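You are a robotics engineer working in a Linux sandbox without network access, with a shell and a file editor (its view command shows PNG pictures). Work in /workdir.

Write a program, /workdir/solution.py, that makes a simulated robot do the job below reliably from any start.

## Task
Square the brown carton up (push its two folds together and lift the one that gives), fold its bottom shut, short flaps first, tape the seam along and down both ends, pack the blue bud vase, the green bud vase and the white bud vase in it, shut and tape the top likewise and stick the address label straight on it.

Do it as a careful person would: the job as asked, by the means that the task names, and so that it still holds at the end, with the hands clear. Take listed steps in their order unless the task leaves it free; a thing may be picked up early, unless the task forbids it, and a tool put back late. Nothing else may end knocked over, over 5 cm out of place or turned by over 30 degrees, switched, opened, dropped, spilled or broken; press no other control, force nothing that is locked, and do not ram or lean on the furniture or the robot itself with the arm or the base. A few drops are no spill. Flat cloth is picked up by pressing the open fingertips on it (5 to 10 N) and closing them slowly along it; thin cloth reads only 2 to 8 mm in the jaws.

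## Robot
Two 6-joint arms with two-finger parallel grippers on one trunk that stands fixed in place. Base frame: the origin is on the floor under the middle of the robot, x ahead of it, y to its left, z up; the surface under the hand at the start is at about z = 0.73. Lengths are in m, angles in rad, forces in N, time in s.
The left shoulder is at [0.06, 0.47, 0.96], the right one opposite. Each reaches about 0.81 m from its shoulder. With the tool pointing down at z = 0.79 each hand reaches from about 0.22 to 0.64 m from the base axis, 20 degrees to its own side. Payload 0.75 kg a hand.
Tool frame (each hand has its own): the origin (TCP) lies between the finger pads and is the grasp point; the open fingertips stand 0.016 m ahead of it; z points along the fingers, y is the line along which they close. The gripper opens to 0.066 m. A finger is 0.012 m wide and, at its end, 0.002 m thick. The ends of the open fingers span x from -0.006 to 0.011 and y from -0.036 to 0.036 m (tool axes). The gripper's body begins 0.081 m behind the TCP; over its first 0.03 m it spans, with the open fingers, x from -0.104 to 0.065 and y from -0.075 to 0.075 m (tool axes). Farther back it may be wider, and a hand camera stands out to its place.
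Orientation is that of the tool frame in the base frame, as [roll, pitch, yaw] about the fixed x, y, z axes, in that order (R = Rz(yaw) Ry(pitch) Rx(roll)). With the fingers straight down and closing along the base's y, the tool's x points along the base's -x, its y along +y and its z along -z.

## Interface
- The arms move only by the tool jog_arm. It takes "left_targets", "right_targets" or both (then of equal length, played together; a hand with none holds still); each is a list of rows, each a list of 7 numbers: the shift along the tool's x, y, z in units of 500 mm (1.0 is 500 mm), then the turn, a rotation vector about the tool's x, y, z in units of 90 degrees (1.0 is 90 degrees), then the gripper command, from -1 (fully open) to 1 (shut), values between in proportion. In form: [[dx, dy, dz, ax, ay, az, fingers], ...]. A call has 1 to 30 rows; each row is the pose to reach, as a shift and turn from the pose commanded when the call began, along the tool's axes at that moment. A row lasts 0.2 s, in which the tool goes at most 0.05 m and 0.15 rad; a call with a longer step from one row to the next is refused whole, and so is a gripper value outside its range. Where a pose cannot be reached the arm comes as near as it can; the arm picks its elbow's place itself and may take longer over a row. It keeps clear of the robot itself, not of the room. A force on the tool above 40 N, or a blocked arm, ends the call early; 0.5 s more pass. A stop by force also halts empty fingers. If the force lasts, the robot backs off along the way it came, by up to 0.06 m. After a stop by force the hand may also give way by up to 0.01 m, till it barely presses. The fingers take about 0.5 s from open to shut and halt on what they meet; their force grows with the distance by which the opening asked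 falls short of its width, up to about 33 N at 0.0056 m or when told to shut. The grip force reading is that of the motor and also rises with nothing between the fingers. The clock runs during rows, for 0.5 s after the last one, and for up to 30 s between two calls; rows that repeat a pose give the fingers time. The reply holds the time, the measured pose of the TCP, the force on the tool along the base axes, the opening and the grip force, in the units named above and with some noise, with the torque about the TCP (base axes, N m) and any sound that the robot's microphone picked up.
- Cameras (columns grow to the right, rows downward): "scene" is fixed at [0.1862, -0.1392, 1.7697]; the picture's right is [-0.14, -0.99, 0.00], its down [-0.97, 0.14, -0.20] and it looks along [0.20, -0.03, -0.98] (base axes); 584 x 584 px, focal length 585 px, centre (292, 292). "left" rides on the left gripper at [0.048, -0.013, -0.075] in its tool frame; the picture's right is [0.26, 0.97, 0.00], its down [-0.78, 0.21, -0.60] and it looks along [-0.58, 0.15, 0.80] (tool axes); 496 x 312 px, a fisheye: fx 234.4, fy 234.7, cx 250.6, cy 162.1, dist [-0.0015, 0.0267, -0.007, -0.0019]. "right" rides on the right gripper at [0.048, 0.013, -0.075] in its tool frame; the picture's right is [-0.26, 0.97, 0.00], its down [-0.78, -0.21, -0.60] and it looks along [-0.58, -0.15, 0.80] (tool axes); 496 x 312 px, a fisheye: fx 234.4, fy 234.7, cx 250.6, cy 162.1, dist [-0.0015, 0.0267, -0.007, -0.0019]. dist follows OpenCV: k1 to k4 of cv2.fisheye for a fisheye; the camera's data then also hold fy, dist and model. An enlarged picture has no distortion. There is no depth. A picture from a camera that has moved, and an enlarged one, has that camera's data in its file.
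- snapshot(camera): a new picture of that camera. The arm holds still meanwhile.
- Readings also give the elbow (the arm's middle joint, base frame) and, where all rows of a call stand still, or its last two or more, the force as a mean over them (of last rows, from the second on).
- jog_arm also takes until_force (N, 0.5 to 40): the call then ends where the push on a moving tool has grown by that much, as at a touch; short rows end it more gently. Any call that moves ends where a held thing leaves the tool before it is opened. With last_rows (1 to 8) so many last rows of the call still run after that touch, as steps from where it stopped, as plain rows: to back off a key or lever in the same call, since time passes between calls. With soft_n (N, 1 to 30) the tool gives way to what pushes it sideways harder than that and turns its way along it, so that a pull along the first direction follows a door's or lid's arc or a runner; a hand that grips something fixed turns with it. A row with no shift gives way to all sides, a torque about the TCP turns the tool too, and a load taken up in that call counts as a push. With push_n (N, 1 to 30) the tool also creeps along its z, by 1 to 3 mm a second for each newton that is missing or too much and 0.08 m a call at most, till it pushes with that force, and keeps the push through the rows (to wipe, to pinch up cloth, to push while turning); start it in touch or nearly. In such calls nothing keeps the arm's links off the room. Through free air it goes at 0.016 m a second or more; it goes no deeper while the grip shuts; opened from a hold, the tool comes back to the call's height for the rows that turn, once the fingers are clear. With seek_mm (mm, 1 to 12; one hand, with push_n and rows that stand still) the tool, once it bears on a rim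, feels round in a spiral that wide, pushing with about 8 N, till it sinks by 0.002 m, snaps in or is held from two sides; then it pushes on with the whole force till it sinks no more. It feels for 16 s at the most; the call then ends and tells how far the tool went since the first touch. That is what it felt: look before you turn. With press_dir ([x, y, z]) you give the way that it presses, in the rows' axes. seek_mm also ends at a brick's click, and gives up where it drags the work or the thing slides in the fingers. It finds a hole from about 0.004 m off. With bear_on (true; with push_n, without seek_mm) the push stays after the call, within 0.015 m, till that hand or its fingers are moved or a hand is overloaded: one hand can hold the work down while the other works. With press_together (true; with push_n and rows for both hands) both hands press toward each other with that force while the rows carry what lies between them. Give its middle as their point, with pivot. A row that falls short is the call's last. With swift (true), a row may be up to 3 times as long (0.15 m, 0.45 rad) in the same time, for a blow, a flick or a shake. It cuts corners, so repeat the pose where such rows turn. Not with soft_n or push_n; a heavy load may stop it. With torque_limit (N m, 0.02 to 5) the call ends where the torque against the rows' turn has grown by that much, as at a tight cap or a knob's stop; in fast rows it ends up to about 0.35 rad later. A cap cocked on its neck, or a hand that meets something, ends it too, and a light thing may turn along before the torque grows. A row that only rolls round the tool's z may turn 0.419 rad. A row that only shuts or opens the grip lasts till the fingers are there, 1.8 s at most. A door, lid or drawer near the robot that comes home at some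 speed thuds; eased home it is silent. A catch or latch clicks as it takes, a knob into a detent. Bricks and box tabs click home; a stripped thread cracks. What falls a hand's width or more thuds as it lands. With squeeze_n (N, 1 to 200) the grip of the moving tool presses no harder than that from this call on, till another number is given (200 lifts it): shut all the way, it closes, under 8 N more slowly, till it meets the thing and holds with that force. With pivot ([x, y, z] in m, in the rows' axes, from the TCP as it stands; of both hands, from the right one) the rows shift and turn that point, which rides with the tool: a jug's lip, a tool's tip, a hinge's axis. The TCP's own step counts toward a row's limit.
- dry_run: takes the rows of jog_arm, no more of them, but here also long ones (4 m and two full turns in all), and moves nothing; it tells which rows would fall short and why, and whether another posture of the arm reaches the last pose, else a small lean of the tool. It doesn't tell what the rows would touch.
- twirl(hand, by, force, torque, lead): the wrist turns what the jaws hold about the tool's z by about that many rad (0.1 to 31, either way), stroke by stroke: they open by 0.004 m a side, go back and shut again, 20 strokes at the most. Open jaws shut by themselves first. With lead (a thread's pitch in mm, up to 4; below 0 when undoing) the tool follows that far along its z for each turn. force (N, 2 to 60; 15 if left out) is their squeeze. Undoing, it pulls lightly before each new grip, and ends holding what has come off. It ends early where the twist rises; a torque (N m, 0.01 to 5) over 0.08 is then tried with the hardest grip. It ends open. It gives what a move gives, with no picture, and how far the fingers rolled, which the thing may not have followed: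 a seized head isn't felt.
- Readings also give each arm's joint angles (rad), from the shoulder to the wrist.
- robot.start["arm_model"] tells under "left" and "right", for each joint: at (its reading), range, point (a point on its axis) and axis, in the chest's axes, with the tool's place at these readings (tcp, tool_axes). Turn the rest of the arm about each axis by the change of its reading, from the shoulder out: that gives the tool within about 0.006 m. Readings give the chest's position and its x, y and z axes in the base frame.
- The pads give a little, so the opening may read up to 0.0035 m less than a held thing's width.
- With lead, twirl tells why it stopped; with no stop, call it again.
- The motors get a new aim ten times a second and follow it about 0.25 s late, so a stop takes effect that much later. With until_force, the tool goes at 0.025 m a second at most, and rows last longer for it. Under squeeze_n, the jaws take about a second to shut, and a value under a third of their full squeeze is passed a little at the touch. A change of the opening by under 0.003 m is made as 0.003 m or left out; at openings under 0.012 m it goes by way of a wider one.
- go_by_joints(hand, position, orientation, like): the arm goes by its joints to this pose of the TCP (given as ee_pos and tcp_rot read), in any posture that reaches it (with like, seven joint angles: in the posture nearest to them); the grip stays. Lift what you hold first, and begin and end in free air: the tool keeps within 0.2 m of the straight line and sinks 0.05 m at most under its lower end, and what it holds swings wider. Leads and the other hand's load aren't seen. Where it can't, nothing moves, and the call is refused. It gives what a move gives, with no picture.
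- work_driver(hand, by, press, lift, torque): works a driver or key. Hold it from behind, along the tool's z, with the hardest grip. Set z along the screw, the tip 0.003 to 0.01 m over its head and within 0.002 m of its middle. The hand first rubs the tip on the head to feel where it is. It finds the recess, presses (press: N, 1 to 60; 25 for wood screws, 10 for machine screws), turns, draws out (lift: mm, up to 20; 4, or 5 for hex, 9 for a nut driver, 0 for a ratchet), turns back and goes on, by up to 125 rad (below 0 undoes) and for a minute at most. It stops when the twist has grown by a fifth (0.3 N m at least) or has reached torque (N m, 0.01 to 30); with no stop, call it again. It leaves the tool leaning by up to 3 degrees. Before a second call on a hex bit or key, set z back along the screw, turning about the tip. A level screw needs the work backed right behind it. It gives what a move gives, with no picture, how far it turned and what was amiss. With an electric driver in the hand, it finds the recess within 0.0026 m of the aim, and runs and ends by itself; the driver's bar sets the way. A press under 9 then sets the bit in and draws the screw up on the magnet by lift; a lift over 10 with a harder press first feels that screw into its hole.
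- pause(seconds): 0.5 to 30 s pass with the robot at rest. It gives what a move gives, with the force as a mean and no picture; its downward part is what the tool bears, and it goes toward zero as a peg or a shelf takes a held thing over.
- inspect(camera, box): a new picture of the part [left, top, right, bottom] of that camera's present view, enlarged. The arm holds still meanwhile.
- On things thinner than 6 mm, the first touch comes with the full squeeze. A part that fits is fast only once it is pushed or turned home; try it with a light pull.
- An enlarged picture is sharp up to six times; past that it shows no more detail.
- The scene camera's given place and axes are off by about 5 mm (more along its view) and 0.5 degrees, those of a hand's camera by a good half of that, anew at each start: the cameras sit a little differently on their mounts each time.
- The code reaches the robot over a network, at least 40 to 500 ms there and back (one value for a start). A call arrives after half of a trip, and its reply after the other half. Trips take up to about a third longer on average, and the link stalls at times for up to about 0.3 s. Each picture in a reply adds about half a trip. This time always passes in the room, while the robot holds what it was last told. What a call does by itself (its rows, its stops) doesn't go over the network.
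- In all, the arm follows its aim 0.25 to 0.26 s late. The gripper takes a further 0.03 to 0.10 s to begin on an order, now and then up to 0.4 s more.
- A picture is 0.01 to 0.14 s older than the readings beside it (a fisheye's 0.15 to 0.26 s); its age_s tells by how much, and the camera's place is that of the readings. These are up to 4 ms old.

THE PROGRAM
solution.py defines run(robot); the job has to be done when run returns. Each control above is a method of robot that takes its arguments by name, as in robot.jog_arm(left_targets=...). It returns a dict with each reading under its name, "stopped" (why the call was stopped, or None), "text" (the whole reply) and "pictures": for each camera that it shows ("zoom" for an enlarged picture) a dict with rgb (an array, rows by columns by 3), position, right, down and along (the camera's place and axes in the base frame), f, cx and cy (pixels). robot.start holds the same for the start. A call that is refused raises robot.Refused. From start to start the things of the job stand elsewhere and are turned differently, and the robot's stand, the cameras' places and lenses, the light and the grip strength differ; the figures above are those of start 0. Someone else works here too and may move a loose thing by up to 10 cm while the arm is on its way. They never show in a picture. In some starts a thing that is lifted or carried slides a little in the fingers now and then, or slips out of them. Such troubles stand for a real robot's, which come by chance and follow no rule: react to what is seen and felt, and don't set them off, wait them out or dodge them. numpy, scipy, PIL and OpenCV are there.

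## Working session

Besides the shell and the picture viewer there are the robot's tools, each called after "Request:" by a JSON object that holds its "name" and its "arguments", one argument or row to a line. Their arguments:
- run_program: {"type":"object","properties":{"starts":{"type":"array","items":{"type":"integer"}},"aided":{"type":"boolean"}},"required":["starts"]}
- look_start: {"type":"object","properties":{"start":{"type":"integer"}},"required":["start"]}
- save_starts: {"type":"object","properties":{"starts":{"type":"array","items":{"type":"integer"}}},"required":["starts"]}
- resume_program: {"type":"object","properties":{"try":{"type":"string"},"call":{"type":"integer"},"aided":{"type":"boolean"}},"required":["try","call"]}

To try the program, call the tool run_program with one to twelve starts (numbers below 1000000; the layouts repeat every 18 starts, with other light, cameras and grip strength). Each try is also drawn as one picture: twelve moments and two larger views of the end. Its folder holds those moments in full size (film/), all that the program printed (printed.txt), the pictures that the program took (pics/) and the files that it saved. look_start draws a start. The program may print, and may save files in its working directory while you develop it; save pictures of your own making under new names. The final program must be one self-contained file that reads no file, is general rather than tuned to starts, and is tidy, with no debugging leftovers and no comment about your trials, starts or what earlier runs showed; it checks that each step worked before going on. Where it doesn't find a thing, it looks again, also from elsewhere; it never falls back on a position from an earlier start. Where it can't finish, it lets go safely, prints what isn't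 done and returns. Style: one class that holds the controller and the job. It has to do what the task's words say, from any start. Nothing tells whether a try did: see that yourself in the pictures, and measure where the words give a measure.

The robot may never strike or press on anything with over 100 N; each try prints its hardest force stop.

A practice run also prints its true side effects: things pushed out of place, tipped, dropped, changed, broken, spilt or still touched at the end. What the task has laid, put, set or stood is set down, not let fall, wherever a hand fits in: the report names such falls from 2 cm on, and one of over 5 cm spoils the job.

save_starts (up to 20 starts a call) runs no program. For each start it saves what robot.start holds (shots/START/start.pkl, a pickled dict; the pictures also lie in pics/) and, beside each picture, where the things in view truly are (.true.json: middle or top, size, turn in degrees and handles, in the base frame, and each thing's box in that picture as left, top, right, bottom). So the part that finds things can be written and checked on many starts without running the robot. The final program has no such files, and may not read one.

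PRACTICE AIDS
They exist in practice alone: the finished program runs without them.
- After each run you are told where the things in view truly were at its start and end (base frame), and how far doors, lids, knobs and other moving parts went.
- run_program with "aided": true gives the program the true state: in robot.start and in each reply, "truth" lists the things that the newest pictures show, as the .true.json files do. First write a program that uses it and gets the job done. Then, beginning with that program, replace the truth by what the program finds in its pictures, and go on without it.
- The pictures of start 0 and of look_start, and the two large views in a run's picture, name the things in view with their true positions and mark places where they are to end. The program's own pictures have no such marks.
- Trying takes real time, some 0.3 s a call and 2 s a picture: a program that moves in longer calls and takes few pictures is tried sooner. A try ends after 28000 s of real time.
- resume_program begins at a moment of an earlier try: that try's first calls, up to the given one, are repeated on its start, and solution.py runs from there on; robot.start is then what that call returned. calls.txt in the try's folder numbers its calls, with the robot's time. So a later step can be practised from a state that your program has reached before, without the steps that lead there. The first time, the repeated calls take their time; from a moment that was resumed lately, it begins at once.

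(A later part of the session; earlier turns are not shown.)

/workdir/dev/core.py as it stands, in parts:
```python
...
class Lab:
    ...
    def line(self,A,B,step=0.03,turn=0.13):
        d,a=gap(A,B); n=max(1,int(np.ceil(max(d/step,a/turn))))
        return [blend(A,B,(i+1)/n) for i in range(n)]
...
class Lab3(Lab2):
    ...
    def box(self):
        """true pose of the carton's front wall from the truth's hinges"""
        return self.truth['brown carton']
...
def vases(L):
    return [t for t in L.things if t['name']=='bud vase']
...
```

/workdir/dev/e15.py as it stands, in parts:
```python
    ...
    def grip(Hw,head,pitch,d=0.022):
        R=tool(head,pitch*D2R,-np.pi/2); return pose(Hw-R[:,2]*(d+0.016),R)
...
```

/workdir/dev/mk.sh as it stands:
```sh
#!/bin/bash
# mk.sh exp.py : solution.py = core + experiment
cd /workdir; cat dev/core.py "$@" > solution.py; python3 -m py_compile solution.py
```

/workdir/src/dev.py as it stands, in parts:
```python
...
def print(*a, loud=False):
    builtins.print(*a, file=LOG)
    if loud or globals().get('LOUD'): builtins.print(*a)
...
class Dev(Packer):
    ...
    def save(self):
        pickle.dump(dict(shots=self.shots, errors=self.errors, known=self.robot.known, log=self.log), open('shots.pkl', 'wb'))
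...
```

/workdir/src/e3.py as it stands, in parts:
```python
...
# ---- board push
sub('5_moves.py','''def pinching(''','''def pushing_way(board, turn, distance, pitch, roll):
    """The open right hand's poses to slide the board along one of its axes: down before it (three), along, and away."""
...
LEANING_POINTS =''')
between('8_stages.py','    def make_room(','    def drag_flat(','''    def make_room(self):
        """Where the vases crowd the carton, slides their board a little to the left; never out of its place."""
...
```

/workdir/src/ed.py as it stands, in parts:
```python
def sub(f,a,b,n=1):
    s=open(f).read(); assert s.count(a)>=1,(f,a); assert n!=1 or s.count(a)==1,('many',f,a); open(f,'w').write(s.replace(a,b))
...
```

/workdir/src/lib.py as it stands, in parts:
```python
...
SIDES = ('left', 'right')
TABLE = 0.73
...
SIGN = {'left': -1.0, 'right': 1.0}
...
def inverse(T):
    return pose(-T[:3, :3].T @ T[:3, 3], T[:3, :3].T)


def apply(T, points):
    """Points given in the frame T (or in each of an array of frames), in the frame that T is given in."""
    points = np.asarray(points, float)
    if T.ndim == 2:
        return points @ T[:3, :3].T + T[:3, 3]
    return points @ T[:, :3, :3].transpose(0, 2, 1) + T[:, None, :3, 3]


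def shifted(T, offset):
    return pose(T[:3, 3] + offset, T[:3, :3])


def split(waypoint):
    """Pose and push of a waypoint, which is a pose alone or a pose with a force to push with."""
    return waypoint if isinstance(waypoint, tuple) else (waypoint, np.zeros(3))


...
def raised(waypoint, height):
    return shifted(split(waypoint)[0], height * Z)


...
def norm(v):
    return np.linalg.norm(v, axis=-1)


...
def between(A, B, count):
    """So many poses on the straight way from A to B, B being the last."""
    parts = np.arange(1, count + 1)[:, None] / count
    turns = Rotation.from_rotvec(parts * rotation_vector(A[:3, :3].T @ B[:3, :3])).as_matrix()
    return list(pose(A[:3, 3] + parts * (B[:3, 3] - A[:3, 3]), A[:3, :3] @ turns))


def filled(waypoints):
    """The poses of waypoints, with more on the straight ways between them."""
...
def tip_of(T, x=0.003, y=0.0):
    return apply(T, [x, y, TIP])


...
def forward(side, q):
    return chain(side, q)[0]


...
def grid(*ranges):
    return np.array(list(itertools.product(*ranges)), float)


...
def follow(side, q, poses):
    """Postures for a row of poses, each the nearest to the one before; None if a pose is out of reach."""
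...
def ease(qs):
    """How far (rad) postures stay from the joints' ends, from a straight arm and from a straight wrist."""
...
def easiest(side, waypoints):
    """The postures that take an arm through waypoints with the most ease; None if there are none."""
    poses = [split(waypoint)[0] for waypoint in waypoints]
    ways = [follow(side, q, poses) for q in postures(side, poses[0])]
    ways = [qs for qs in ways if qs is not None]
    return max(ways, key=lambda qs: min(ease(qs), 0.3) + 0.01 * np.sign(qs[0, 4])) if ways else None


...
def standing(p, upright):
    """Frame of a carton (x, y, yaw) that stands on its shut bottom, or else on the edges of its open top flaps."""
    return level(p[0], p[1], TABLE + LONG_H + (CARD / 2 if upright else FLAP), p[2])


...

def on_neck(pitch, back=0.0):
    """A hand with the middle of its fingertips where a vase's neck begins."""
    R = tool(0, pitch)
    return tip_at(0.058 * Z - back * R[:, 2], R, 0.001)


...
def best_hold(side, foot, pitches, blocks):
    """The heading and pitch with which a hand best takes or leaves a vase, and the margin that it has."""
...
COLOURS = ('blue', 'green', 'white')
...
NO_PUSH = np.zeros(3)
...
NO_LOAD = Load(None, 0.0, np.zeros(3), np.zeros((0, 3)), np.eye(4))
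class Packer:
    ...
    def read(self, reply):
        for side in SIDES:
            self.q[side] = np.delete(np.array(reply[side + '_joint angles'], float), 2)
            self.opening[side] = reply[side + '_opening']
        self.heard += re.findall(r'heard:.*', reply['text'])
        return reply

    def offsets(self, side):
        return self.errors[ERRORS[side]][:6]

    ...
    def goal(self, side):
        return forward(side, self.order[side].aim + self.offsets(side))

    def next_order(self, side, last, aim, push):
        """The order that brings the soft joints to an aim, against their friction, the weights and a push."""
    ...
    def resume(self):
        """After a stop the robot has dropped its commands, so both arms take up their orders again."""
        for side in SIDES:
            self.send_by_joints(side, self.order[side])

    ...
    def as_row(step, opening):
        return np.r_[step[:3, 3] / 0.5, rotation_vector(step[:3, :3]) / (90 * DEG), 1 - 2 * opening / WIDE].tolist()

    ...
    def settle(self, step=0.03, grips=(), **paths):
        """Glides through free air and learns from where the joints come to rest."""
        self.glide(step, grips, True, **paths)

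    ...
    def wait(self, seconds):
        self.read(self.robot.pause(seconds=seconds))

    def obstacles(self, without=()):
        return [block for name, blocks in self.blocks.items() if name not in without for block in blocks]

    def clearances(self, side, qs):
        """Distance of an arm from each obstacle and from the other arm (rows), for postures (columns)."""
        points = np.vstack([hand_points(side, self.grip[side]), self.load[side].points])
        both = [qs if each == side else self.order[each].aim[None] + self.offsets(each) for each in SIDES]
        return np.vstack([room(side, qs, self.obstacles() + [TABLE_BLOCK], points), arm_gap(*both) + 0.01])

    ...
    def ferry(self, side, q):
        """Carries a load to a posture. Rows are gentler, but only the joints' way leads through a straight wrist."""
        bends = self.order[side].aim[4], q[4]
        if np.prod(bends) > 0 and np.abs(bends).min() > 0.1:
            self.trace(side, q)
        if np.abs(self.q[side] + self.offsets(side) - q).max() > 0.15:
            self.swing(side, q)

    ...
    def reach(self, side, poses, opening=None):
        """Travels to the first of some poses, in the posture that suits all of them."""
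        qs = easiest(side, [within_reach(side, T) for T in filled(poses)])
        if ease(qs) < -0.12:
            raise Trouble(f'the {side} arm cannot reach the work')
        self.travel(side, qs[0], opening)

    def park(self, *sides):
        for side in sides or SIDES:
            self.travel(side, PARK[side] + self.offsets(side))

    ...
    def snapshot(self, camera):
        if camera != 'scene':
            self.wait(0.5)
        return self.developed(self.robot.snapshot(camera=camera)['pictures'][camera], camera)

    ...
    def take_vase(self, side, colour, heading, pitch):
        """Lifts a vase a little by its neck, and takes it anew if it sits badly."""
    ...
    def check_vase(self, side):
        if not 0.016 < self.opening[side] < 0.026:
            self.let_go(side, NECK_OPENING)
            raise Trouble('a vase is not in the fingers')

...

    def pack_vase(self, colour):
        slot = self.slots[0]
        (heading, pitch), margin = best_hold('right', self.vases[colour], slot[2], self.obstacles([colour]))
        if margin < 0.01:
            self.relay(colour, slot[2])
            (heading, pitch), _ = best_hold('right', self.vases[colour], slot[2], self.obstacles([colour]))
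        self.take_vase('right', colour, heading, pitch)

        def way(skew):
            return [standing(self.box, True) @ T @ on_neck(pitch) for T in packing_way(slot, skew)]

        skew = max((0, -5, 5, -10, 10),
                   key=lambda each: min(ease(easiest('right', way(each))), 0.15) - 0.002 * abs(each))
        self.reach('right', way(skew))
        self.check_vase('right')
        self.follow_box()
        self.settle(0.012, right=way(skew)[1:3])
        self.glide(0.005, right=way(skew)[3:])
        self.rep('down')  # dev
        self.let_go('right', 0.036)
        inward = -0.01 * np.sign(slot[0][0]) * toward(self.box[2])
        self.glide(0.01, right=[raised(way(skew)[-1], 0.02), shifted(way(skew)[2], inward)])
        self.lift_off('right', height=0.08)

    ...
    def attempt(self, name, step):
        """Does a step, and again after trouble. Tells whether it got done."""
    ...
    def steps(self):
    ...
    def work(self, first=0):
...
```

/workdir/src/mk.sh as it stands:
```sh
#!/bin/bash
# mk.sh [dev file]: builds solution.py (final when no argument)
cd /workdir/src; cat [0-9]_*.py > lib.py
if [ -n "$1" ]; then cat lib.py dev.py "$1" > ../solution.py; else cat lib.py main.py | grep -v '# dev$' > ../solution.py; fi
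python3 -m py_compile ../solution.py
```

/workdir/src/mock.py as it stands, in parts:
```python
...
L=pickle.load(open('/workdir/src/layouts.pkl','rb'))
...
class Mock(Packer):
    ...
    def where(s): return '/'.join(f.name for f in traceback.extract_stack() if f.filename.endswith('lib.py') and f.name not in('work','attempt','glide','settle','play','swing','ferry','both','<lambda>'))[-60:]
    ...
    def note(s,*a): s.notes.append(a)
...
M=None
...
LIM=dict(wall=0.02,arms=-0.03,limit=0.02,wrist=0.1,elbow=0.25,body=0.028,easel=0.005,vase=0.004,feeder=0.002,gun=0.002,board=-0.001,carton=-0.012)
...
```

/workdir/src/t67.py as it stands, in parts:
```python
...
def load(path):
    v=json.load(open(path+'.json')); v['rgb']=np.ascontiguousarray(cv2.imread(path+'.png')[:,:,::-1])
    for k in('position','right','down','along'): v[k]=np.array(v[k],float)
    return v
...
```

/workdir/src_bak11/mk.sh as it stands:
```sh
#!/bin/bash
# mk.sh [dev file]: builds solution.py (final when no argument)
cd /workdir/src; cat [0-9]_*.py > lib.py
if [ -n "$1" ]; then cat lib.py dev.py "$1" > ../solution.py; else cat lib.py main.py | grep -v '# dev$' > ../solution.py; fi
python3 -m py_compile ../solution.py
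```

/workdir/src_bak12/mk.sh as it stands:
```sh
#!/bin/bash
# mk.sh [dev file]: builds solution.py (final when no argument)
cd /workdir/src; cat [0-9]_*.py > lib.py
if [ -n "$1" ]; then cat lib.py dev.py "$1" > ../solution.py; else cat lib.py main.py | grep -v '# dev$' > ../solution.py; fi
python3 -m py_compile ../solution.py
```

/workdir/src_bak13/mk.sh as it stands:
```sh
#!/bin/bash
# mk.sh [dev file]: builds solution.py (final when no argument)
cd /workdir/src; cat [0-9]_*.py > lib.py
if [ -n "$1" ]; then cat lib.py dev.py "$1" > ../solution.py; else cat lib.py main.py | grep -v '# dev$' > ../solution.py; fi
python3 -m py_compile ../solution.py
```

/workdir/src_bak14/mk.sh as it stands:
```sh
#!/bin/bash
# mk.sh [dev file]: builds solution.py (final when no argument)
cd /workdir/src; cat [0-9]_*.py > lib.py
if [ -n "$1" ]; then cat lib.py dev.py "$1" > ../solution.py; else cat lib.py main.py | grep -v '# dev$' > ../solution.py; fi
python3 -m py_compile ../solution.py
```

```bash
cd /workdir/src; cat > x/d1.py <<'EOF'

def vases_truth(J):
    J.snapshot('scene')
    return [(np.round(t['centre'],3).tolist(), t['tilt'], t.get('yaw')) for t in J.robot.things if t['name']=='bud vase']
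def drop(J, colour, side, end, part):
    (heading,pitch),m=best_hold(side,J.vases[colour],(80,72,64),J.obstacles([colour]))
    J.take_vase(side,colour,heading,pitch)
    now=J.goal(side); T=shifted(now, np.array(end)-(now@inverse(J.load[side].grasp))[:3,3])
    way=between(now,T,10); k=int(part*10)
    orders=[J.order[side]]
    for q in follow(side,J.order[side].aim+J.offsets(side),way): orders.append(J.next_order(side,orders[-1],q-J.offsets(side),NO_PUSH))
    rows=[J.as_row(inverse(orders[0].sent)@o.sent, 0 if i<k else 0.03) for i,o in enumerate(orders[1:])]
    foot=(way[min(k+1,9)]@inverse(J.load[side].grasp))[:3,3]
    J.load[side]=NO_LOAD; J.grip[side]=0.03
    J.read(J.robot.jog_arm(**{side+'_targets':rows})); J.order[side]=orders[-1]; J.resume(); J.fallen=foot+0.03*Z
    J.wait(3); J.park()
    print('dropped',colour,foot,vases_truth(J),loud=True)
def experiment(J):
    J.attempt(*J.steps()[0]); J.park()
    print(vases_truth(J),loud=True)
    r=np.random.default_rng(int(J.tube[0]*1e5))
    for k,colour in enumerate(COLOURS):
        side=max(SIDES,key=lambda s:best_hold(s,J.vases[colour],(80,72,64),J.obstacles([colour]))[1])
        foot=J.vases[colour]
        end=[0.3+0.07*k, foot[1]+SIGN[side]*0.2, 0.99]
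        try: drop(J,colour,side,end,r.uniform(0.35,0.8))
        except Trouble as e: print(e,loud=True)
EOF
./mk.sh x/d1.py
```

```text
(no output)
```

Request:
{"name": "run_program", "arguments": {
  "starts": [1,5,9,12],
  "aided": true
}}

```text
start 1: the program ran to its end; ended at 135 s after 108 calls; force stops 0; side effects: vase blue on the floor; vase green is still touched; vase blue was dropped, not set down; picture: runs/154_start1/film.png
truly, at the start (base frame, m): bud vase middle [0.342, 0.19, 0.777], turned 94.0 degrees; brown carton inside top [0.433, -0.186, 0.798], turned -123.0 degrees; bud vase middle [0.357, 0.094, 0.777], turned 94.0 degrees; bud vase middle [0.431, 0.152, 0.777], turned 94.0 degrees; address label middle [0.561, 0.0, 0.805], turned -103.0 degrees; vase board middle [0.388, 0.144, 0.736], turned -86.0 degrees; brown carton front bottom flap middle [0.4, -0.164, 0.732], turned to 0.0 degrees (shut 90.0, open 0.0); brown carton left bottom flap middle [0.422, -0.137, 0.738], turned to 0.0 degrees (shut 90.0, open 0.0); brown carton back bottom flap middle [0.328, -0.272, 0.74], turned to 0.0 degrees (shut 90.0, open 0.0); brown carton left wall middle [0.487, -0.179, 0.738], turned to 2.0 degrees (shut 90.0, open 0.0); brown carton back wall middle [0.396, -0.317, 0.74], turned to 178.0 degrees (shut 90.0, open 0.0); brown carton right bottom flap middle [0.312, -0.304, 0.734], turned to -0.0 degrees (shut 90.0, open 0.0); brown carton left top flap middle [0.552, -0.222, 0.738], turned to 0.0 degrees (shut 90.0, open 0.0); brown carton front top flap middle [0.535, -0.254, 0.732], turned to 0.0 degrees (shut 90.0, open 0.0); brown carton back top flap middle [0.464, -0.362, 0.74], turned to 0.0 degrees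 (shut 90.0, open 0.0); label feeder middle [0.592, -0.007, 0.767], turned -103.0 degrees
truly, at the end (base frame, m): brown carton middle [0.468, -0.209, 0.732], turned -123.0 degrees; brown carton inside top [0.433, -0.186, 0.798], turned -123.0 degrees; bud vase middle [0.356, 0.096, 0.813], turned 93.0 degrees; bud vase middle [0.431, 0.152, 0.777], turned 94.0 degrees; address label middle [0.561, 0.0, 0.805], turned -103.0 degrees; vase board middle [0.388, 0.144, 0.736], turned -86.0 degrees; brown carton left bottom flap middle [0.422, -0.137, 0.738], turned to 0.0 degrees (shut 90.0, open 0.0); label feeder middle [0.592, -0.007, 0.767], turned -103.0 degrees; brown carton front bottom flap middle [0.4, -0.164, 0.732], turned to 0.0 degrees (shut 90.0, open 0.0); brown carton back bottom flap middle [0.328, -0.272, 0.74], turned to 0.0 degrees (shut 90.0, open 0.0); brown carton left wall middle [0.487, -0.179, 0.738], turned to 2.0 degrees (shut 90.0, open 0.0); brown carton back wall middle [0.396, -0.317, 0.74], turned to 178.0 degrees (shut 90.0, open 0.0); brown carton left top flap middle [0.552, -0.222, 0.738], turned to 0.0 degrees (shut 90.0, open 0.0); brown carton right top flap middle [0.441, -0.389, 0.734], turned to -0.0 degrees (shut 90.0, open 0.0); brown carton front top flap middle [0.535, -0.254, 0.732], turned to 0.0 degrees (shut 90.0, open 0.0); brown carton back top flap middle [0.464, -0.362, 0.74], turned to 0.0 degrees (shut 90.0, open 0.0)
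truly, parts that move: brown carton front bottom flap turns from 90 (shut) to 0 (open) degrees: 0 at the start, 0 to 0 on the way, 0 at the end; brown carton left bottom flap turns from 90 (shut) to 0 (open) degrees: 0 at the start, 0 to 0 on the way, 0 at the end; brown carton back bottom flap turns from 90 (shut) to 0 (open) degrees: 0 at the start, 0 to 0 on the way, 0 at the end; brown carton left wall turns from 90 (shut) to 0 (open) degrees: 2 at the start, 2 to 2 on the way, 2 at the end; brown carton back wall turns from 90 (shut) to 0 (open) degrees: 178 at the start, 178 to 178 on the way, 178 at the end; brown carton right bottom flap turns from 90 (shut) to 0 (open) degrees: -0 at the start, -0 to -0 on the way, -0 at the end; brown carton left top flap turns from 90 (shut) to 0 (open) degrees: 0 at the start, 0 to 0 on the way, 0 at the end; brown carton front top flap turns from 90 (shut) to 0 (open) degrees: 0 at the start, 0 to 0 on the way, 0 at the end
[([0.342, 0.19, 0.777], 0, 94.0), ([0.357, 0.094, 0.777], 0, 94.0), ([0.431, 0.152, 0.777], 0, 94.0)]
dropped blue [0.313 0.051 0.926] [([-0.611, 0.752, 0.027], 90, 146.0), ([0.357, 0.094, 0.777], 0, 94.0), ([0.431, 0.152, 0.777], 0, 94.0)]
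Traceback (most recent call last):
  File "solution.py", line 2733, in run
    try: experiment(job)
         ~~~~~~~~~~^^^^^
  File "solution.py", line 2762, in experiment
    try: drop(J,colour,side,end,r.uniform(0.35,0.8))
         ~~~~^^^^^^^^^^^^^^^^^^^^^^^^^^^^^^^^^^^^^^^
  File "solution.py", line 2747, in drop
    for q in follow(side,J.order[side].aim+J.offsets(side),way): orders.append(J.next_order(side,orders[-1],q-J.offsets(side),NO_PUSH))
             ~~~~~~^^^^^^^^^^^^^^^^^^^^^^^^^^^^^^^^^^^^^^^^^^^^
TypeError: 'NoneType' object is not iterable

end 135.1 calls 108 real 70 step 0 MB 234

start 5: the program ran to its end; ended at 145 s after 125 calls; force stops 0; side effects: vase white is still touched; vase blue was dropped, not set down; vase green was dropped, not set down; picture: runs/154_start5/film.png
truly, at the start (base frame, m): brown carton middle [0.393, -0.125, 0.732], turned -96.0 degrees; bud vase middle [0.446, 0.205, 0.777], turned -15.0 degrees; brown carton inside top [0.351, -0.121, 0.798], turned -96.0 degrees; bud vase middle [0.352, 0.222, 0.777], turned -15.0 degrees; bud vase middle [0.383, 0.133, 0.777], turned -15.0 degrees; address label middle [0.551, 0.175, 0.805], turned -91.0 degrees; brown carton left bottom flap middle [0.319, -0.082, 0.738], turned to 0.0 degrees (shut 90.0, open 0.0); brown carton left wall middle [0.396, -0.09, 0.738], turned to 2.0 degrees (shut 90.0, open 0.0); brown carton front bottom flap middle [0.312, -0.116, 0.732], turned to 0.0 degrees (shut 90.0, open 0.0); brown carton left top flap middle [0.473, -0.099, 0.738], turned to 0.0 degrees (shut 90.0, open 0.0); brown carton back bottom flap middle [0.297, -0.245, 0.74], turned to 0.0 degrees (shut 90.0, open 0.0); brown carton front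 top flap middle [0.473, -0.134, 0.732], turned to 0.0 degrees (shut 90.0, open 0.0); brown carton back wall middle [0.378, -0.254, 0.74], turned to 178.0 degrees (shut 90.0, open 0.0); brown carton back top flap middle [0.459, -0.263, 0.74], turned to 0.0 degrees (shut 90.0, open 0.0); vase board middle [0.389, 0.176, 0.736], turned 165.0 degrees; label feeder middle [0.583, 0.174, 0.767], turned -91.0 degrees
truly, at the end (base frame, m): brown carton middle [0.392, -0.126, 0.732], turned -96.0 degrees; bud vase middle [0.304, 0.023, 0.753], turned -50.0 degrees; brown carton inside top [0.35, -0.121, 0.798], turned -96.0 degrees; bud vase middle [0.354, 0.017, 0.756], turned -9.0 degrees; bud vase middle [0.384, 0.136, 0.814], turned -14.0 degrees; address label middle [0.551, 0.175, 0.805], turned -91.0 degrees; vase board middle [0.389, 0.176, 0.736], turned 165.0 degrees; label feeder middle [0.583, 0.174, 0.767], turned -91.0 degrees; brown carton left wall middle [0.396, -0.091, 0.738], turned to 2.0 degrees (shut 90.0, open 0.0); brown carton left bottom flap middle [0.319, -0.083, 0.738], turned to 0.2 degrees (shut 90.0, open 0.0); brown carton left top flap middle [0.473, -0.099, 0.738], turned to 0.0 degrees (shut 90.0, open 0.0); brown carton front bottom flap middle [0.311, -0.117, 0.732], turned to 0.0 degrees (shut 90.0, open 0.0); brown carton back bottom flap middle [0.297, -0.246, 0.74], turned to 0.0 degrees (shut 90.0, open 0.0); brown carton front top flap middle [0.473, -0.135, 0.732], turned to 0.0 degrees (shut 90.0, open 0.0); brown carton back wall middle [0.378, -0.255, 0.74], turned to 178.0 degrees (shut 90.0, open 0.0); brown carton back top flap middle [0.459, -0.264, 0.74], turned to 0.0 degrees (shut 90.0, open 0.0)
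truly, parts that move: brown carton left bottom flap turns from 90 (shut) to 0 (open) degrees: 0 at the start, 0 to 0.2 on the way, 0.2 at the end; brown carton left wall turns from 90 (shut) to 0 (open) degrees: 2 at the start, 2 to 2 on the way, 2 at the end; brown carton front bottom flap turns from 90 (shut) to 0 (open) degrees: 0 at the start, 0 to 0 on the way, 0 at the end; brown carton left top flap turns from 90 (shut) to 0 (open) degrees: 0 at the start, 0 to 0 on the way, 0 at the end; brown carton back bottom flap turns from 90 (shut) to 0 (open) degrees: 0 at the start, 0 to 0 on the way, 0 at the end; brown carton front top flap turns from 90 (shut) to 0 (open) degrees: 0 at the start, 0 to 0 on the way, 0 at the end; brown carton back wall turns from 90 (shut) to 0 (open) degrees: 178 at the start, 178 to 178 on the way, 178 at the end; brown carton back top flap turns from 90 (shut) to 0 (open) degrees: 0 at the start, 0 to 0 on the way, 0 at the end
[([0.446, 0.205, 0.777], 0, -15.0), ([0.352, 0.222, 0.777], 0, -15.0), ([0.383, 0.133, 0.777], 0, -15.0)]
dropped blue [0.33  0.041 0.947] [([0.304, 0.023, 0.754], 104, -43.0), ([0.352, 0.222, 0.777], 0, -15.0), ([0.383, 0.133, 0.777], 0, -15.0)]
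dropped green [0.369 0.038 0.969] [([0.304, 0.023, 0.753], 106, -50.0), ([0.354, 0.017, 0.756], 90, -9.0), ([0.384, 0.136, 0.777], 0, -14.0)]
Traceback (most recent call last):
  File "solution.py", line 2733, in run
    try: experiment(job)
         ~~~~~~~~~~^^^^^
  File "solution.py", line 2762, in experiment
    try: drop(J,colour,side,end,r.uniform(0.35,0.8))
         ~~~~^^^^^^^^^^^^^^^^^^^^^^^^^^^^^^^^^^^^^^^
  File "solution.py", line 2747, in drop
    for q in follow(side,J.order[side].aim+J.offsets(side),way): orders.append(J.next_order(side,orders[-1],q-J.offsets(side),NO_PUSH))
             ~~~~~~^^^^^^^^^^^^^^^^^^^^^^^^^^^^^^^^^^^^^^^^^^^^
TypeError: 'NoneType' object is not iterable

end 144.7 calls 125 real 76 step 0 MB 233

start 9: the program ran to its end; ended at 163 s after 133 calls; force stops 0; side effects: vase green on the floor; vase white is still touched; vase green was dropped, not set down; picture: runs/154_start9/film.png
truly, at the start (base frame, m): brown carton middle [0.46, -0.075, 0.732], turned -104.0 degrees; bud vase middle [0.406, 0.235, 0.777], turned 1.0 degrees; brown carton inside top [0.419, -0.064, 0.798], turned -104.0 degrees; bud vase middle [0.31, 0.224, 0.777], turned 1.0 degrees; bud vase middle [0.365, 0.148, 0.777], turned 1.0 degrees; address label middle [0.553, 0.205, 0.805], turned -90.0 degrees; vase board middle [0.359, 0.191, 0.736], turned -179.0 degrees; label feeder middle [0.585, 0.205, 0.767], turned -90.0 degrees; brown carton back bottom flap middle [0.349, -0.18, 0.74], turned to 0.0 degrees (shut 90.0, open 0.0); brown carton front bottom flap middle [0.381, -0.054, 0.732], turned to 0.0 degrees (shut 90.0, open 0.0); brown carton left bottom flap middle [0.394, -0.021, 0.738], turned to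 0.0 degrees (shut 90.0, open 0.0); brown carton right bottom flap middle [0.344, -0.215, 0.734], turned to -0.0 degrees (shut 90.0, open 0.0); brown carton back wall middle [0.428, -0.2, 0.74], turned to 178.0 degrees (shut 90.0, open 0.0); brown carton left wall middle [0.469, -0.041, 0.738], turned to 2.0 degrees (shut 90.0, open 0.0); brown carton right wall middle [0.419, -0.235, 0.734], turned to 2.0 degrees (shut 90.0, open 0.0); brown carton left top flap middle [0.544, -0.06, 0.738], turned to 0.0 degrees (shut 90.0, open 0.0)
truly, at the end (base frame, m): brown carton middle [0.46, -0.075, 0.732], turned -104.0 degrees; bud vase middle [0.389, 0.222, 0.766], turned -19.0 degrees; brown carton inside top [0.419, -0.064, 0.798], turned -104.0 degrees; bud vase middle [0.32, -0.163, 0.024], turned -27.0 degrees; bud vase middle [0.367, 0.146, 0.815], turned 1.0 degrees; address label middle [0.553, 0.205, 0.805], turned -90.0 degrees; vase board middle [0.359, 0.191, 0.736], turned -179.0 degrees; brown carton left bottom flap middle [0.394, -0.021, 0.738], turned to 0.0 degrees (shut 90.0, open 0.0); brown carton front bottom flap middle [0.381, -0.054, 0.732], turned to 0.0 degrees (shut 90.0, open 0.0); brown carton left wall middle [0.469, -0.041, 0.738], turned to 2.0 degrees (shut 90.0, open 0.0); label feeder middle [0.585, 0.205, 0.767], turned -90.0 degrees; brown carton left top flap middle [0.544, -0.06, 0.738], turned to 0.0 degrees (shut 90.0, open 0.0); brown carton front top flap middle [0.539, -0.095, 0.732], turned to 0.0 degrees (shut 90.0, open 0.0); brown carton right bottom flap middle [0.344, -0.215, 0.734], turned to -0.0 degrees (shut 90.0, open 0.0); brown carton back bottom flap middle [0.349, -0.18, 0.74], turned to 0.0 degrees (shut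 90.0, open 0.0); brown carton right wall middle [0.419, -0.235, 0.734], turned to 2.0 degrees (shut 90.0, open 0.0)
truly, parts that move: brown carton back bottom flap turns from 90 (shut) to 0 (open) degrees: 0 at the start, 0 to 0 on the way, 0 at the end; brown carton front bottom flap turns from 90 (shut) to 0 (open) degrees: 0 at the start, 0 to 0 on the way, 0 at the end; brown carton left bottom flap turns from 90 (shut) to 0 (open) degrees: 0 at the start, 0 to 0 on the way, 0 at the end; brown carton right bottom flap turns from 90 (shut) to 0 (open) degrees: -0 at the start, -0 to -0 on the way, -0 at the end; brown carton back wall turns from 90 (shut) to 0 (open) degrees: 178 at the start, 178 to 178 on the way, 178 at the end; brown carton left wall turns from 90 (shut) to 0 (open) degrees: 2 at the start, 2 to 2 on the way, 2 at the end; brown carton right wall turns from 90 (shut) to 0 (open) degrees: 2 at the start, 2 to 2 on the way, 2 at the end; brown carton left top flap turns from 90 (shut) to 0 (open) degrees: 0 at the start, 0 to 0 on the way, 0 at the end
[([0.406, 0.235, 0.777], 0, 1.0), ([0.31, 0.224, 0.777], 0, 1.0), ([0.365, 0.148, 0.777], 0, 1.0)]
dropped blue [0.34  0.116 0.905] [([0.389, 0.222, 0.766], 104, -19.0), ([0.31, 0.224, 0.777], 0, 1.0), ([0.365, 0.148, 0.777], 0, 1.0)]
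dropped green [0.35  0.084 0.926] [([0.389, 0.222, 0.766], 104, -19.0), ([0.32, -0.163, 0.024], 104, -27.0), ([0.366, 0.148, 0.777], 0, 1.0)]
Traceback (most recent call last):
  File "solution.py", line 2733, in run
    try: experiment(job)
         ~~~~~~~~~~^^^^^
  File "solution.py", line 2762, in experiment
    try: drop(J,colour,side,end,r.uniform(0.35,0.8))
         ~~~~^^^^^^^^^^^^^^^^^^^^^^^^^^^^^^^^^^^^^^^
  File "solution.py", line 2747, in drop
    for q in follow(side,J.order[side].aim+J.offsets(side),way): orders.append(J.next_order(side,orders[-1],q-J.offsets(side),NO_PUSH))
             ~~~~~~^^^^^^^^^^^^^^^^^^^^^^^^^^^^^^^^^^^^^^^^^^^^
TypeError: 'NoneType' object is not iterable

end 162.6 calls 133 real 86 step 0 MB 235

start 12: the program ran to its end; ended at 141 s after 91 calls; force stops 0; side effects: vase blue is still touched; picture: runs/154_start12/film.png
truly, at the start (base frame, m): brown carton middle [0.361, -0.284, 0.732], turned -46.0 degrees; bud vase middle [0.359, -0.016, 0.777], turned -98.0 degrees; brown carton inside top [0.331, -0.313, 0.798], turned -46.0 degrees; bud vase middle [0.364, 0.08, 0.777], turned -98.0 degrees; bud vase middle [0.28, 0.038, 0.777], turned -98.0 degrees; address label middle [0.491, -0.092, 0.805], turned -92.0 degrees; vase board middle [0.323, 0.038, 0.736], turned 82.0 degrees; brown carton back bottom flap middle [0.392, -0.434, 0.74], turned to 0.0 degrees (shut 90.0, open 0.0); brown carton back wall middle [0.451, -0.378, 0.74], turned to 178.0 degrees (shut 90.0, open 0.0); brown carton front bottom flap middle [0.302, -0.34, 0.732], turned to 0.1 degrees (shut 90.0, open 0.0); brown carton back top flap middle [0.51, -0.322, 0.74], turned to -0.2 degrees (shut 90.0, open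 0.0); brown carton left bottom flap middle [0.281, -0.312, 0.738], turned to 0.0 degrees (shut 90.0, open 0.0); brown carton left wall middle [0.337, -0.259, 0.738], turned to 2.0 degrees (shut 90.0, open 0.0); brown carton front top flap middle [0.42, -0.228, 0.732], turned to 0.0 degrees (shut 90.0, open 0.0); label feeder middle [0.523, -0.093, 0.767], turned -92.0 degrees; brown carton left top flap middle [0.393, -0.205, 0.738], turned to 0.0 degrees (shut 90.0, open 0.0)
truly, at the end (base frame, m): brown carton middle [0.361, -0.284, 0.732], turned -46.0 degrees; bud vase middle [0.358, -0.012, 0.811], turned -98.0 degrees; brown carton inside top [0.331, -0.313, 0.798], turned -46.0 degrees; bud vase middle [0.364, 0.08, 0.777], turned -98.0 degrees; bud vase middle [0.28, 0.038, 0.777], turned -98.0 degrees; address label middle [0.491, -0.092, 0.805], turned -92.0 degrees; vase board middle [0.323, 0.038, 0.736], turned 82.0 degrees; label feeder middle [0.523, -0.093, 0.767], turned -92.0 degrees; brown carton left top flap middle [0.393, -0.205, 0.738], turned to 0.0 degrees (shut 90.0, open 0.0); brown carton front top flap middle [0.42, -0.228, 0.732], turned to 0.0 degrees (shut 90.0, open 0.0); brown carton left wall middle [0.337, -0.259, 0.738], turned to 2.0 degrees (shut 90.0, open 0.0); brown carton left bottom flap middle [0.281, -0.312, 0.738], turned to 0.0 degrees (shut 90.0, open 0.0); brown carton front bottom flap middle [0.302, -0.34, 0.732], turned to 0.1 degrees (shut 90.0, open 0.0); brown carton back top flap middle [0.51, -0.322, 0.74], turned to -0.2 degrees (shut 90.0, open 0.0); brown carton back wall middle [0.451, -0.378, 0.74], turned to 178.0 degrees (shut 90.0, open 0.0); brown carton back bottom flap middle [0.392, -0.434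, 0.74], turned to 0.0 degrees (shut 90.0, open 0.0)
truly, parts that move: brown carton back bottom flap turns from 90 (shut) to 0 (open) degrees: 0 at the start, 0 to 0 on the way, 0 at the end; brown carton back wall turns from 90 (shut) to 0 (open) degrees: 178 at the start, 178 to 178 on the way, 178 at the end; brown carton front bottom flap turns from 90 (shut) to 0 (open) degrees: 0.1 at the start, 0.1 to 0.1 on the way, 0.1 at the end; brown carton back top flap turns from 90 (shut) to 0 (open) degrees: -0.2 at the start, -0.2 to -0.2 on the way, -0.2 at the end; brown carton left bottom flap turns from 90 (shut) to 0 (open) degrees: 0 at the start, 0 to 0 on the way, 0 at the end; brown carton left wall turns from 90 (shut) to 0 (open) degrees: 2 at the start, 2 to 2 on the way, 2 at the end; brown carton front top flap turns from 90 (shut) to 0 (open) degrees: 0 at the start, 0 to 0 on the way, 0 at the end; brown carton left top flap turns from 90 (shut) to 0 (open) degrees: 0 at the start, 0 to 0 on the way, 0 at the end
[([0.359, -0.016, 0.777], 0, -98.0), ([0.364, 0.08, 0.777], 0, -98.0), ([0.28, 0.038, 0.777], 0, -98.0)]
Traceback (most recent call last):
  File "solution.py", line 2733, in run
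    try: experiment(job)
         ~~~~~~~~~~^^^^^
  File "solution.py", line 2762, in experiment
    try: drop(J,colour,side,end,r.uniform(0.35,0.8))
         ~~~~^^^^^^^^^^^^^^^^^^^^^^^^^^^^^^^^^^^^^^^
  File "solution.py", line 2747, in drop
    for q in follow(side,J.order[side].aim+J.offsets(side),way): orders.append(J.next_order(side,orders[-1],q-J.offsets(side),NO_PUSH))
             ~~~~~~^^^^^^^^^^^^^^^^^^^^^^^^^^^^^^^^^^^^^^^^^^^^
TypeError: 'NoneType' object is not iterable

end 140.1 calls 91 real 69 step 0 MB 234
```

```bash
cd /workdir/src; grep -n -A14 "^def filled\|^def easiest\|^def ease\|^def room" 1_base.py | head -90
```

```text
138:def filled(waypoints):
139-    """The poses of waypoints, with more on the straight ways between them."""
140-    poses = [split(waypoint)[0] for waypoint in waypoints]
141-    found = poses[:1]
142-    for A, B in zip(poses, poses[1:]):
143-        found += between(A, B, 1 + int(np.divide(apart(A, B), (0.04, 0.15)).max()))
144-    return found
145-
146-
147-def tool(heading, pitch, roll=0.0):
148-    """Orientation of a tool that points to a heading, pitch degrees below level; at roll 0 its camera is under it."""
149-    return spin(2, heading) @ spin(1, (90 + pitch) * DEG) @ spin(2, roll * DEG)
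150-
151-
152-def tip_at(point, R, x=0.003, y=0.0):
--
264:def ease(qs):
265-    """How far (rad) postures stay from the joints' ends, from a straight arm and from a straight wrist."""
266-    if qs is None:
267-        return -1.0
268-    qs = np.atleast_2d(qs)
269-    flipped = np.ptp(np.sign(qs[:, 4])) > 0
270-    return min((qs - JOINT_LOW).min(), (JOINT_HIGH - qs).min(), qs[:, 2].min() - 0.55,
271-               -0.1 if flipped else np.abs(qs[:, 4]).min() - 0.08)
272-
273-
274:def easiest(side, waypoints):
275-    """The postures that take an arm through waypoints with the most ease; None if there are none."""
276-    poses = [split(waypoint)[0] for waypoint in waypoints]
277-    ways = [follow(side, q, poses) for q in postures(side, poses[0])]
278-    ways = [qs for qs in ways if qs is not None]
279-    return max(ways, key=lambda qs: min(ease(qs), 0.3) + 0.01 * np.sign(qs[0, 4])) if ways else None
280-
281-
282:def room(side, qs, blocks, points):
283-    """Distance of an arm, whose hand has these points, from each block (rows) in each posture (columns)."""
284-    hand, balls = apply(forward(side, qs), points), arm_balls(side, qs)[:, 6:-3]
285-    return np.array([np.minimum(block_distance(block, hand).min(axis=1),
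286-                                (block_distance(block, balls) - BALL_RADII[6:-3]).min(axis=1)) for block in blocks])
287-
288-
289-def arm_gap(left, right):
290-    """Distance between the arms for each pair of postures."""
291-    spans = norm(arm_balls('left', left)[:, :, None] - arm_balls('right', right)[:, None])
292-    return (spans - BALL_RADII - BALL_RADII[:, None]).min(axis=(1, 2))
293-
294-
```

```bash
cd /workdir/src; python3 - <<'EOF'
from ed import *
sub('5_moves.py', """def on_neck(pitch, back=0.0):
""", """# Spots beside the carton's back wall at which a vase may be lifted, the nearest first.
LIFTING_SPOTS = grid((0.02, 0.06, -0.02, 0.1, 0.14), np.arange(-0.125, -0.25, -0.02), [0])
LIFTING_SPOTS = LIFTING_SPOTS[np.argsort(norm(LIFTING_SPOTS))]


def on_neck(pitch, back=0.0):
""")
sub('8_stages.py', """    def pack_vase(self, colour):
""", '''    def carry_over(self, way):
        """Carries a vase low over the table as near to the carton as there is room, and from there up to a way."""
        start, now = self.order['right'].aim + self.offsets('right'), tip_of(self.goal('right'))
        spots = apply(standing(self.box, True), LIFTING_SPOTS)
        for spot in [*spots[norm((spots - self.box[:3])[:, :2]) < norm(now[:2] - self.box[:2])], now]:
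            high = shifted(way[0], (spot - tip_of(way[0])) * [1, 1, 0])
            rise = [raised(high, now[2] - tip_of(high)[2]), high, way[0]]
            qs = easiest('right', filled(rise + way[1:]))
            if ease(qs) > 0.03:
                passed = np.vstack([np.linspace(start, qs[0], 25), qs[:len(filled(rise))]])
                if self.clearances('right', passed).min() > 0.012:
                    self.note('low carry', spot[:2] - now[:2])  # dev
                    self.ferry('right', qs[0])
                    return self.settle(0.035, right=rise[1:])
        self.note('high carry')  # dev
        self.reach('right', way)

    def pack_vase(self, colour):
''')
sub('8_stages.py', """        self.reach('right', way(skew))
        self.check_vase('right')
""", """        self.carry_over(way(skew))
        self.check_vase('right')
""")
EOF
./mk.sh x/all.py; cat > t72.py <<'EOF'
import mock, lib, numpy as np, sys
from lib import *
from builtins import print
np.set_printoptions(precision=3,suppress=True,linewidth=200)
class M2(mock.Mock):
    def check(s,ways,jog):
        super().check(ways,jog)
        for side,w in ways.items():
            if s.load[side].name in COLOURS and s.box is not None:
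                s.__dict__.setdefault('path',[]).append((s.load[side].name,side,np.array([(forward(side,q+s.offsets(side))@inverse(s.load[side].grasp))[:3,3] for q in w]),standing(s.box,True),s.where()))
def one(seed):
    mock.M=M=M2(seed); out=[]
    try: M.work()
    except StopIteration: return seed,M.troubles,None,None
    for c in COLOURS:
        row=[]
        for side in SIDES:
            Ps=[p for n,sd,p,f,w in M.path if n==c and sd==side]
            if not Ps: row.append([0,0,0,0]); continue
            P=np.vstack(Ps); F=[f for n,sd,p,f,w in M.path if n==c][-1]
            d=norm(np.diff(P,axis=0)); L=apply(inverse(F),P[1:]); h=P[1:,2]-TABLE
            edge=np.maximum(np.abs(L[:,0])-0.1,np.abs(L[:,1])-0.07)
            cat=np.where(h<0.065,0,np.where(edge>0.03,1,np.where(edge>-0.03,2,3)))
            row.append([d[cat==k].sum() for k in range(4)])
        out.append(row)
    return seed,''.join(n[0][0] for n in M.notes if n[0] in('low carry','high carry','relay')),np.array(out),{k:round(v[0],3) for k,v in M.worst.items() if v[0]<mock.LIM[k]}
if __name__=='__main__':
    from multiprocessing import Pool
    R=Pool(2).map(one,range(*map(int,sys.argv[1].split(':'))))
    print([(r[0],r[1],r[3] or '') for r in R]); print(np.mean([r[2] for r in R if r[2] is not None],axis=0).reshape(3,8))
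EOF
time OMP_NUM_THREADS=1 OPENBLAS_NUM_THREADS=1 python3 t72.py 0:18
```

```text
[(0, 'hll', ''), (1, 'rhlrh', ''), (2, 'rhlrh', ''), (3, 'hlrl', ''), (4, 'hhl', {'limit': -0.002, 'body': 0.027}), (5, 'rhrlrh', {'body': 0.026}), (6, 'hlrh', {'body': 0.022}), (7, 'hll', ''), (8, 'rhlrh', {'body': 0.026}), (9, 'rhrlrh', {'vase': -0.002, 'gun': -0.004}), (10, 'rhrlrh', ''), (11, 'hll', {'body': 0.021}), (12, 'hll', {'body': 0.003}), (13, 'hlrh', ''), (14, 'hlrh', {'vase': -0.002, 'wrist': 0.072}), (15, 'rhhrh', {'body': 0.023}), (16, 'rhlrh', ''), (17, 'rhrhrh', '')]
[[0.063 0.134 0.    0.    0.11  0.281 0.091 0.25 ]
 [0.027 0.061 0.    0.    0.172 0.217 0.093 0.168]
 [0.143 0.    0.    0.    0.153 0.211 0.076 0.194]]
real	2m20.415s
user	4m31.064s
sys	0m1.829s
```

```bash
cd /workdir/src; python3 - <<'EOF'
from ed import *
import re
s=open('5_moves.py').read()
a=s.index("# Spots beside the carton's back wall"); b=s.index("def on_neck(")
open('5_moves.py','w').write(s[:a].rstrip('\n')+'\n\n\n'+s[b:])
s=open('8_stages.py').read()
a=s.index("    def carry_over("); b=s.index("    def pack_vase(")
s=s[:a]+s[b:]
s=s.replace("        self.carry_over(way(skew))\n","        self.reach('right', way(skew))\n")
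open('8_stages.py','w').write(s)
EOF
diff 5_moves.py ../src_bak14/5_moves.py; ./mk.sh x/all.py; cat > t73.py <<'EOF'
import mock, lib, numpy as np, sys
from lib import *
from builtins import print
from PIL import Image, ImageDraw
class M2(mock.Mock):
    def check(s,ways,jog):
        for side,w in ways.items():
            if s.load[side].mass and s.box is not None:
                s.__dict__.setdefault('path',[]).append((s.load[side].name,np.array([apply(forward(side,q+s.offsets(side)),s.load[side].centre) for q in w]),s.where()))
def one(seed):
    mock.M=M=M2(seed); M.work(); return M.path,M.site,M.edge
if __name__=='__main__':
    from multiprocessing import Pool
    R=Pool(2).map(one,[0,3,5,9,12,14,16,17])
    im=Image.new('RGB',(1400,700),'white'); d=ImageDraw.Draw(im)
    for k,(path,site,edge) in enumerate(R):
        ox,oy=350*(k%4),350*(k//4)
        px=lambda p:(ox+100-p[1]*330,oy+300-p[0]*400)
        d.line([px((edge,0.3)),px((edge,-0.75))],fill='gray')
        d.polygon([px(p) for p in apply(standing(site,True),np.array([[.1,.065,0],[-.1,.065,0],[-.1,-.065,0],[.1,-.065,0]]))],outline='brown')
        for n,P,w in path:
            for p in P:
                r=1+max(p[2]-0.76,0)*12; x,y=px(p); d.ellipse([x-r,y-r,x+r,y+r],outline={'gun':'red','white':'black'}.get(n,n))
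    im.save('/workdir/view/a.png')
EOF
OMP_NUM_THREADS=1 OPENBLAS_NUM_THREADS=1 python3 t73.py
```

```text
(no output)
```

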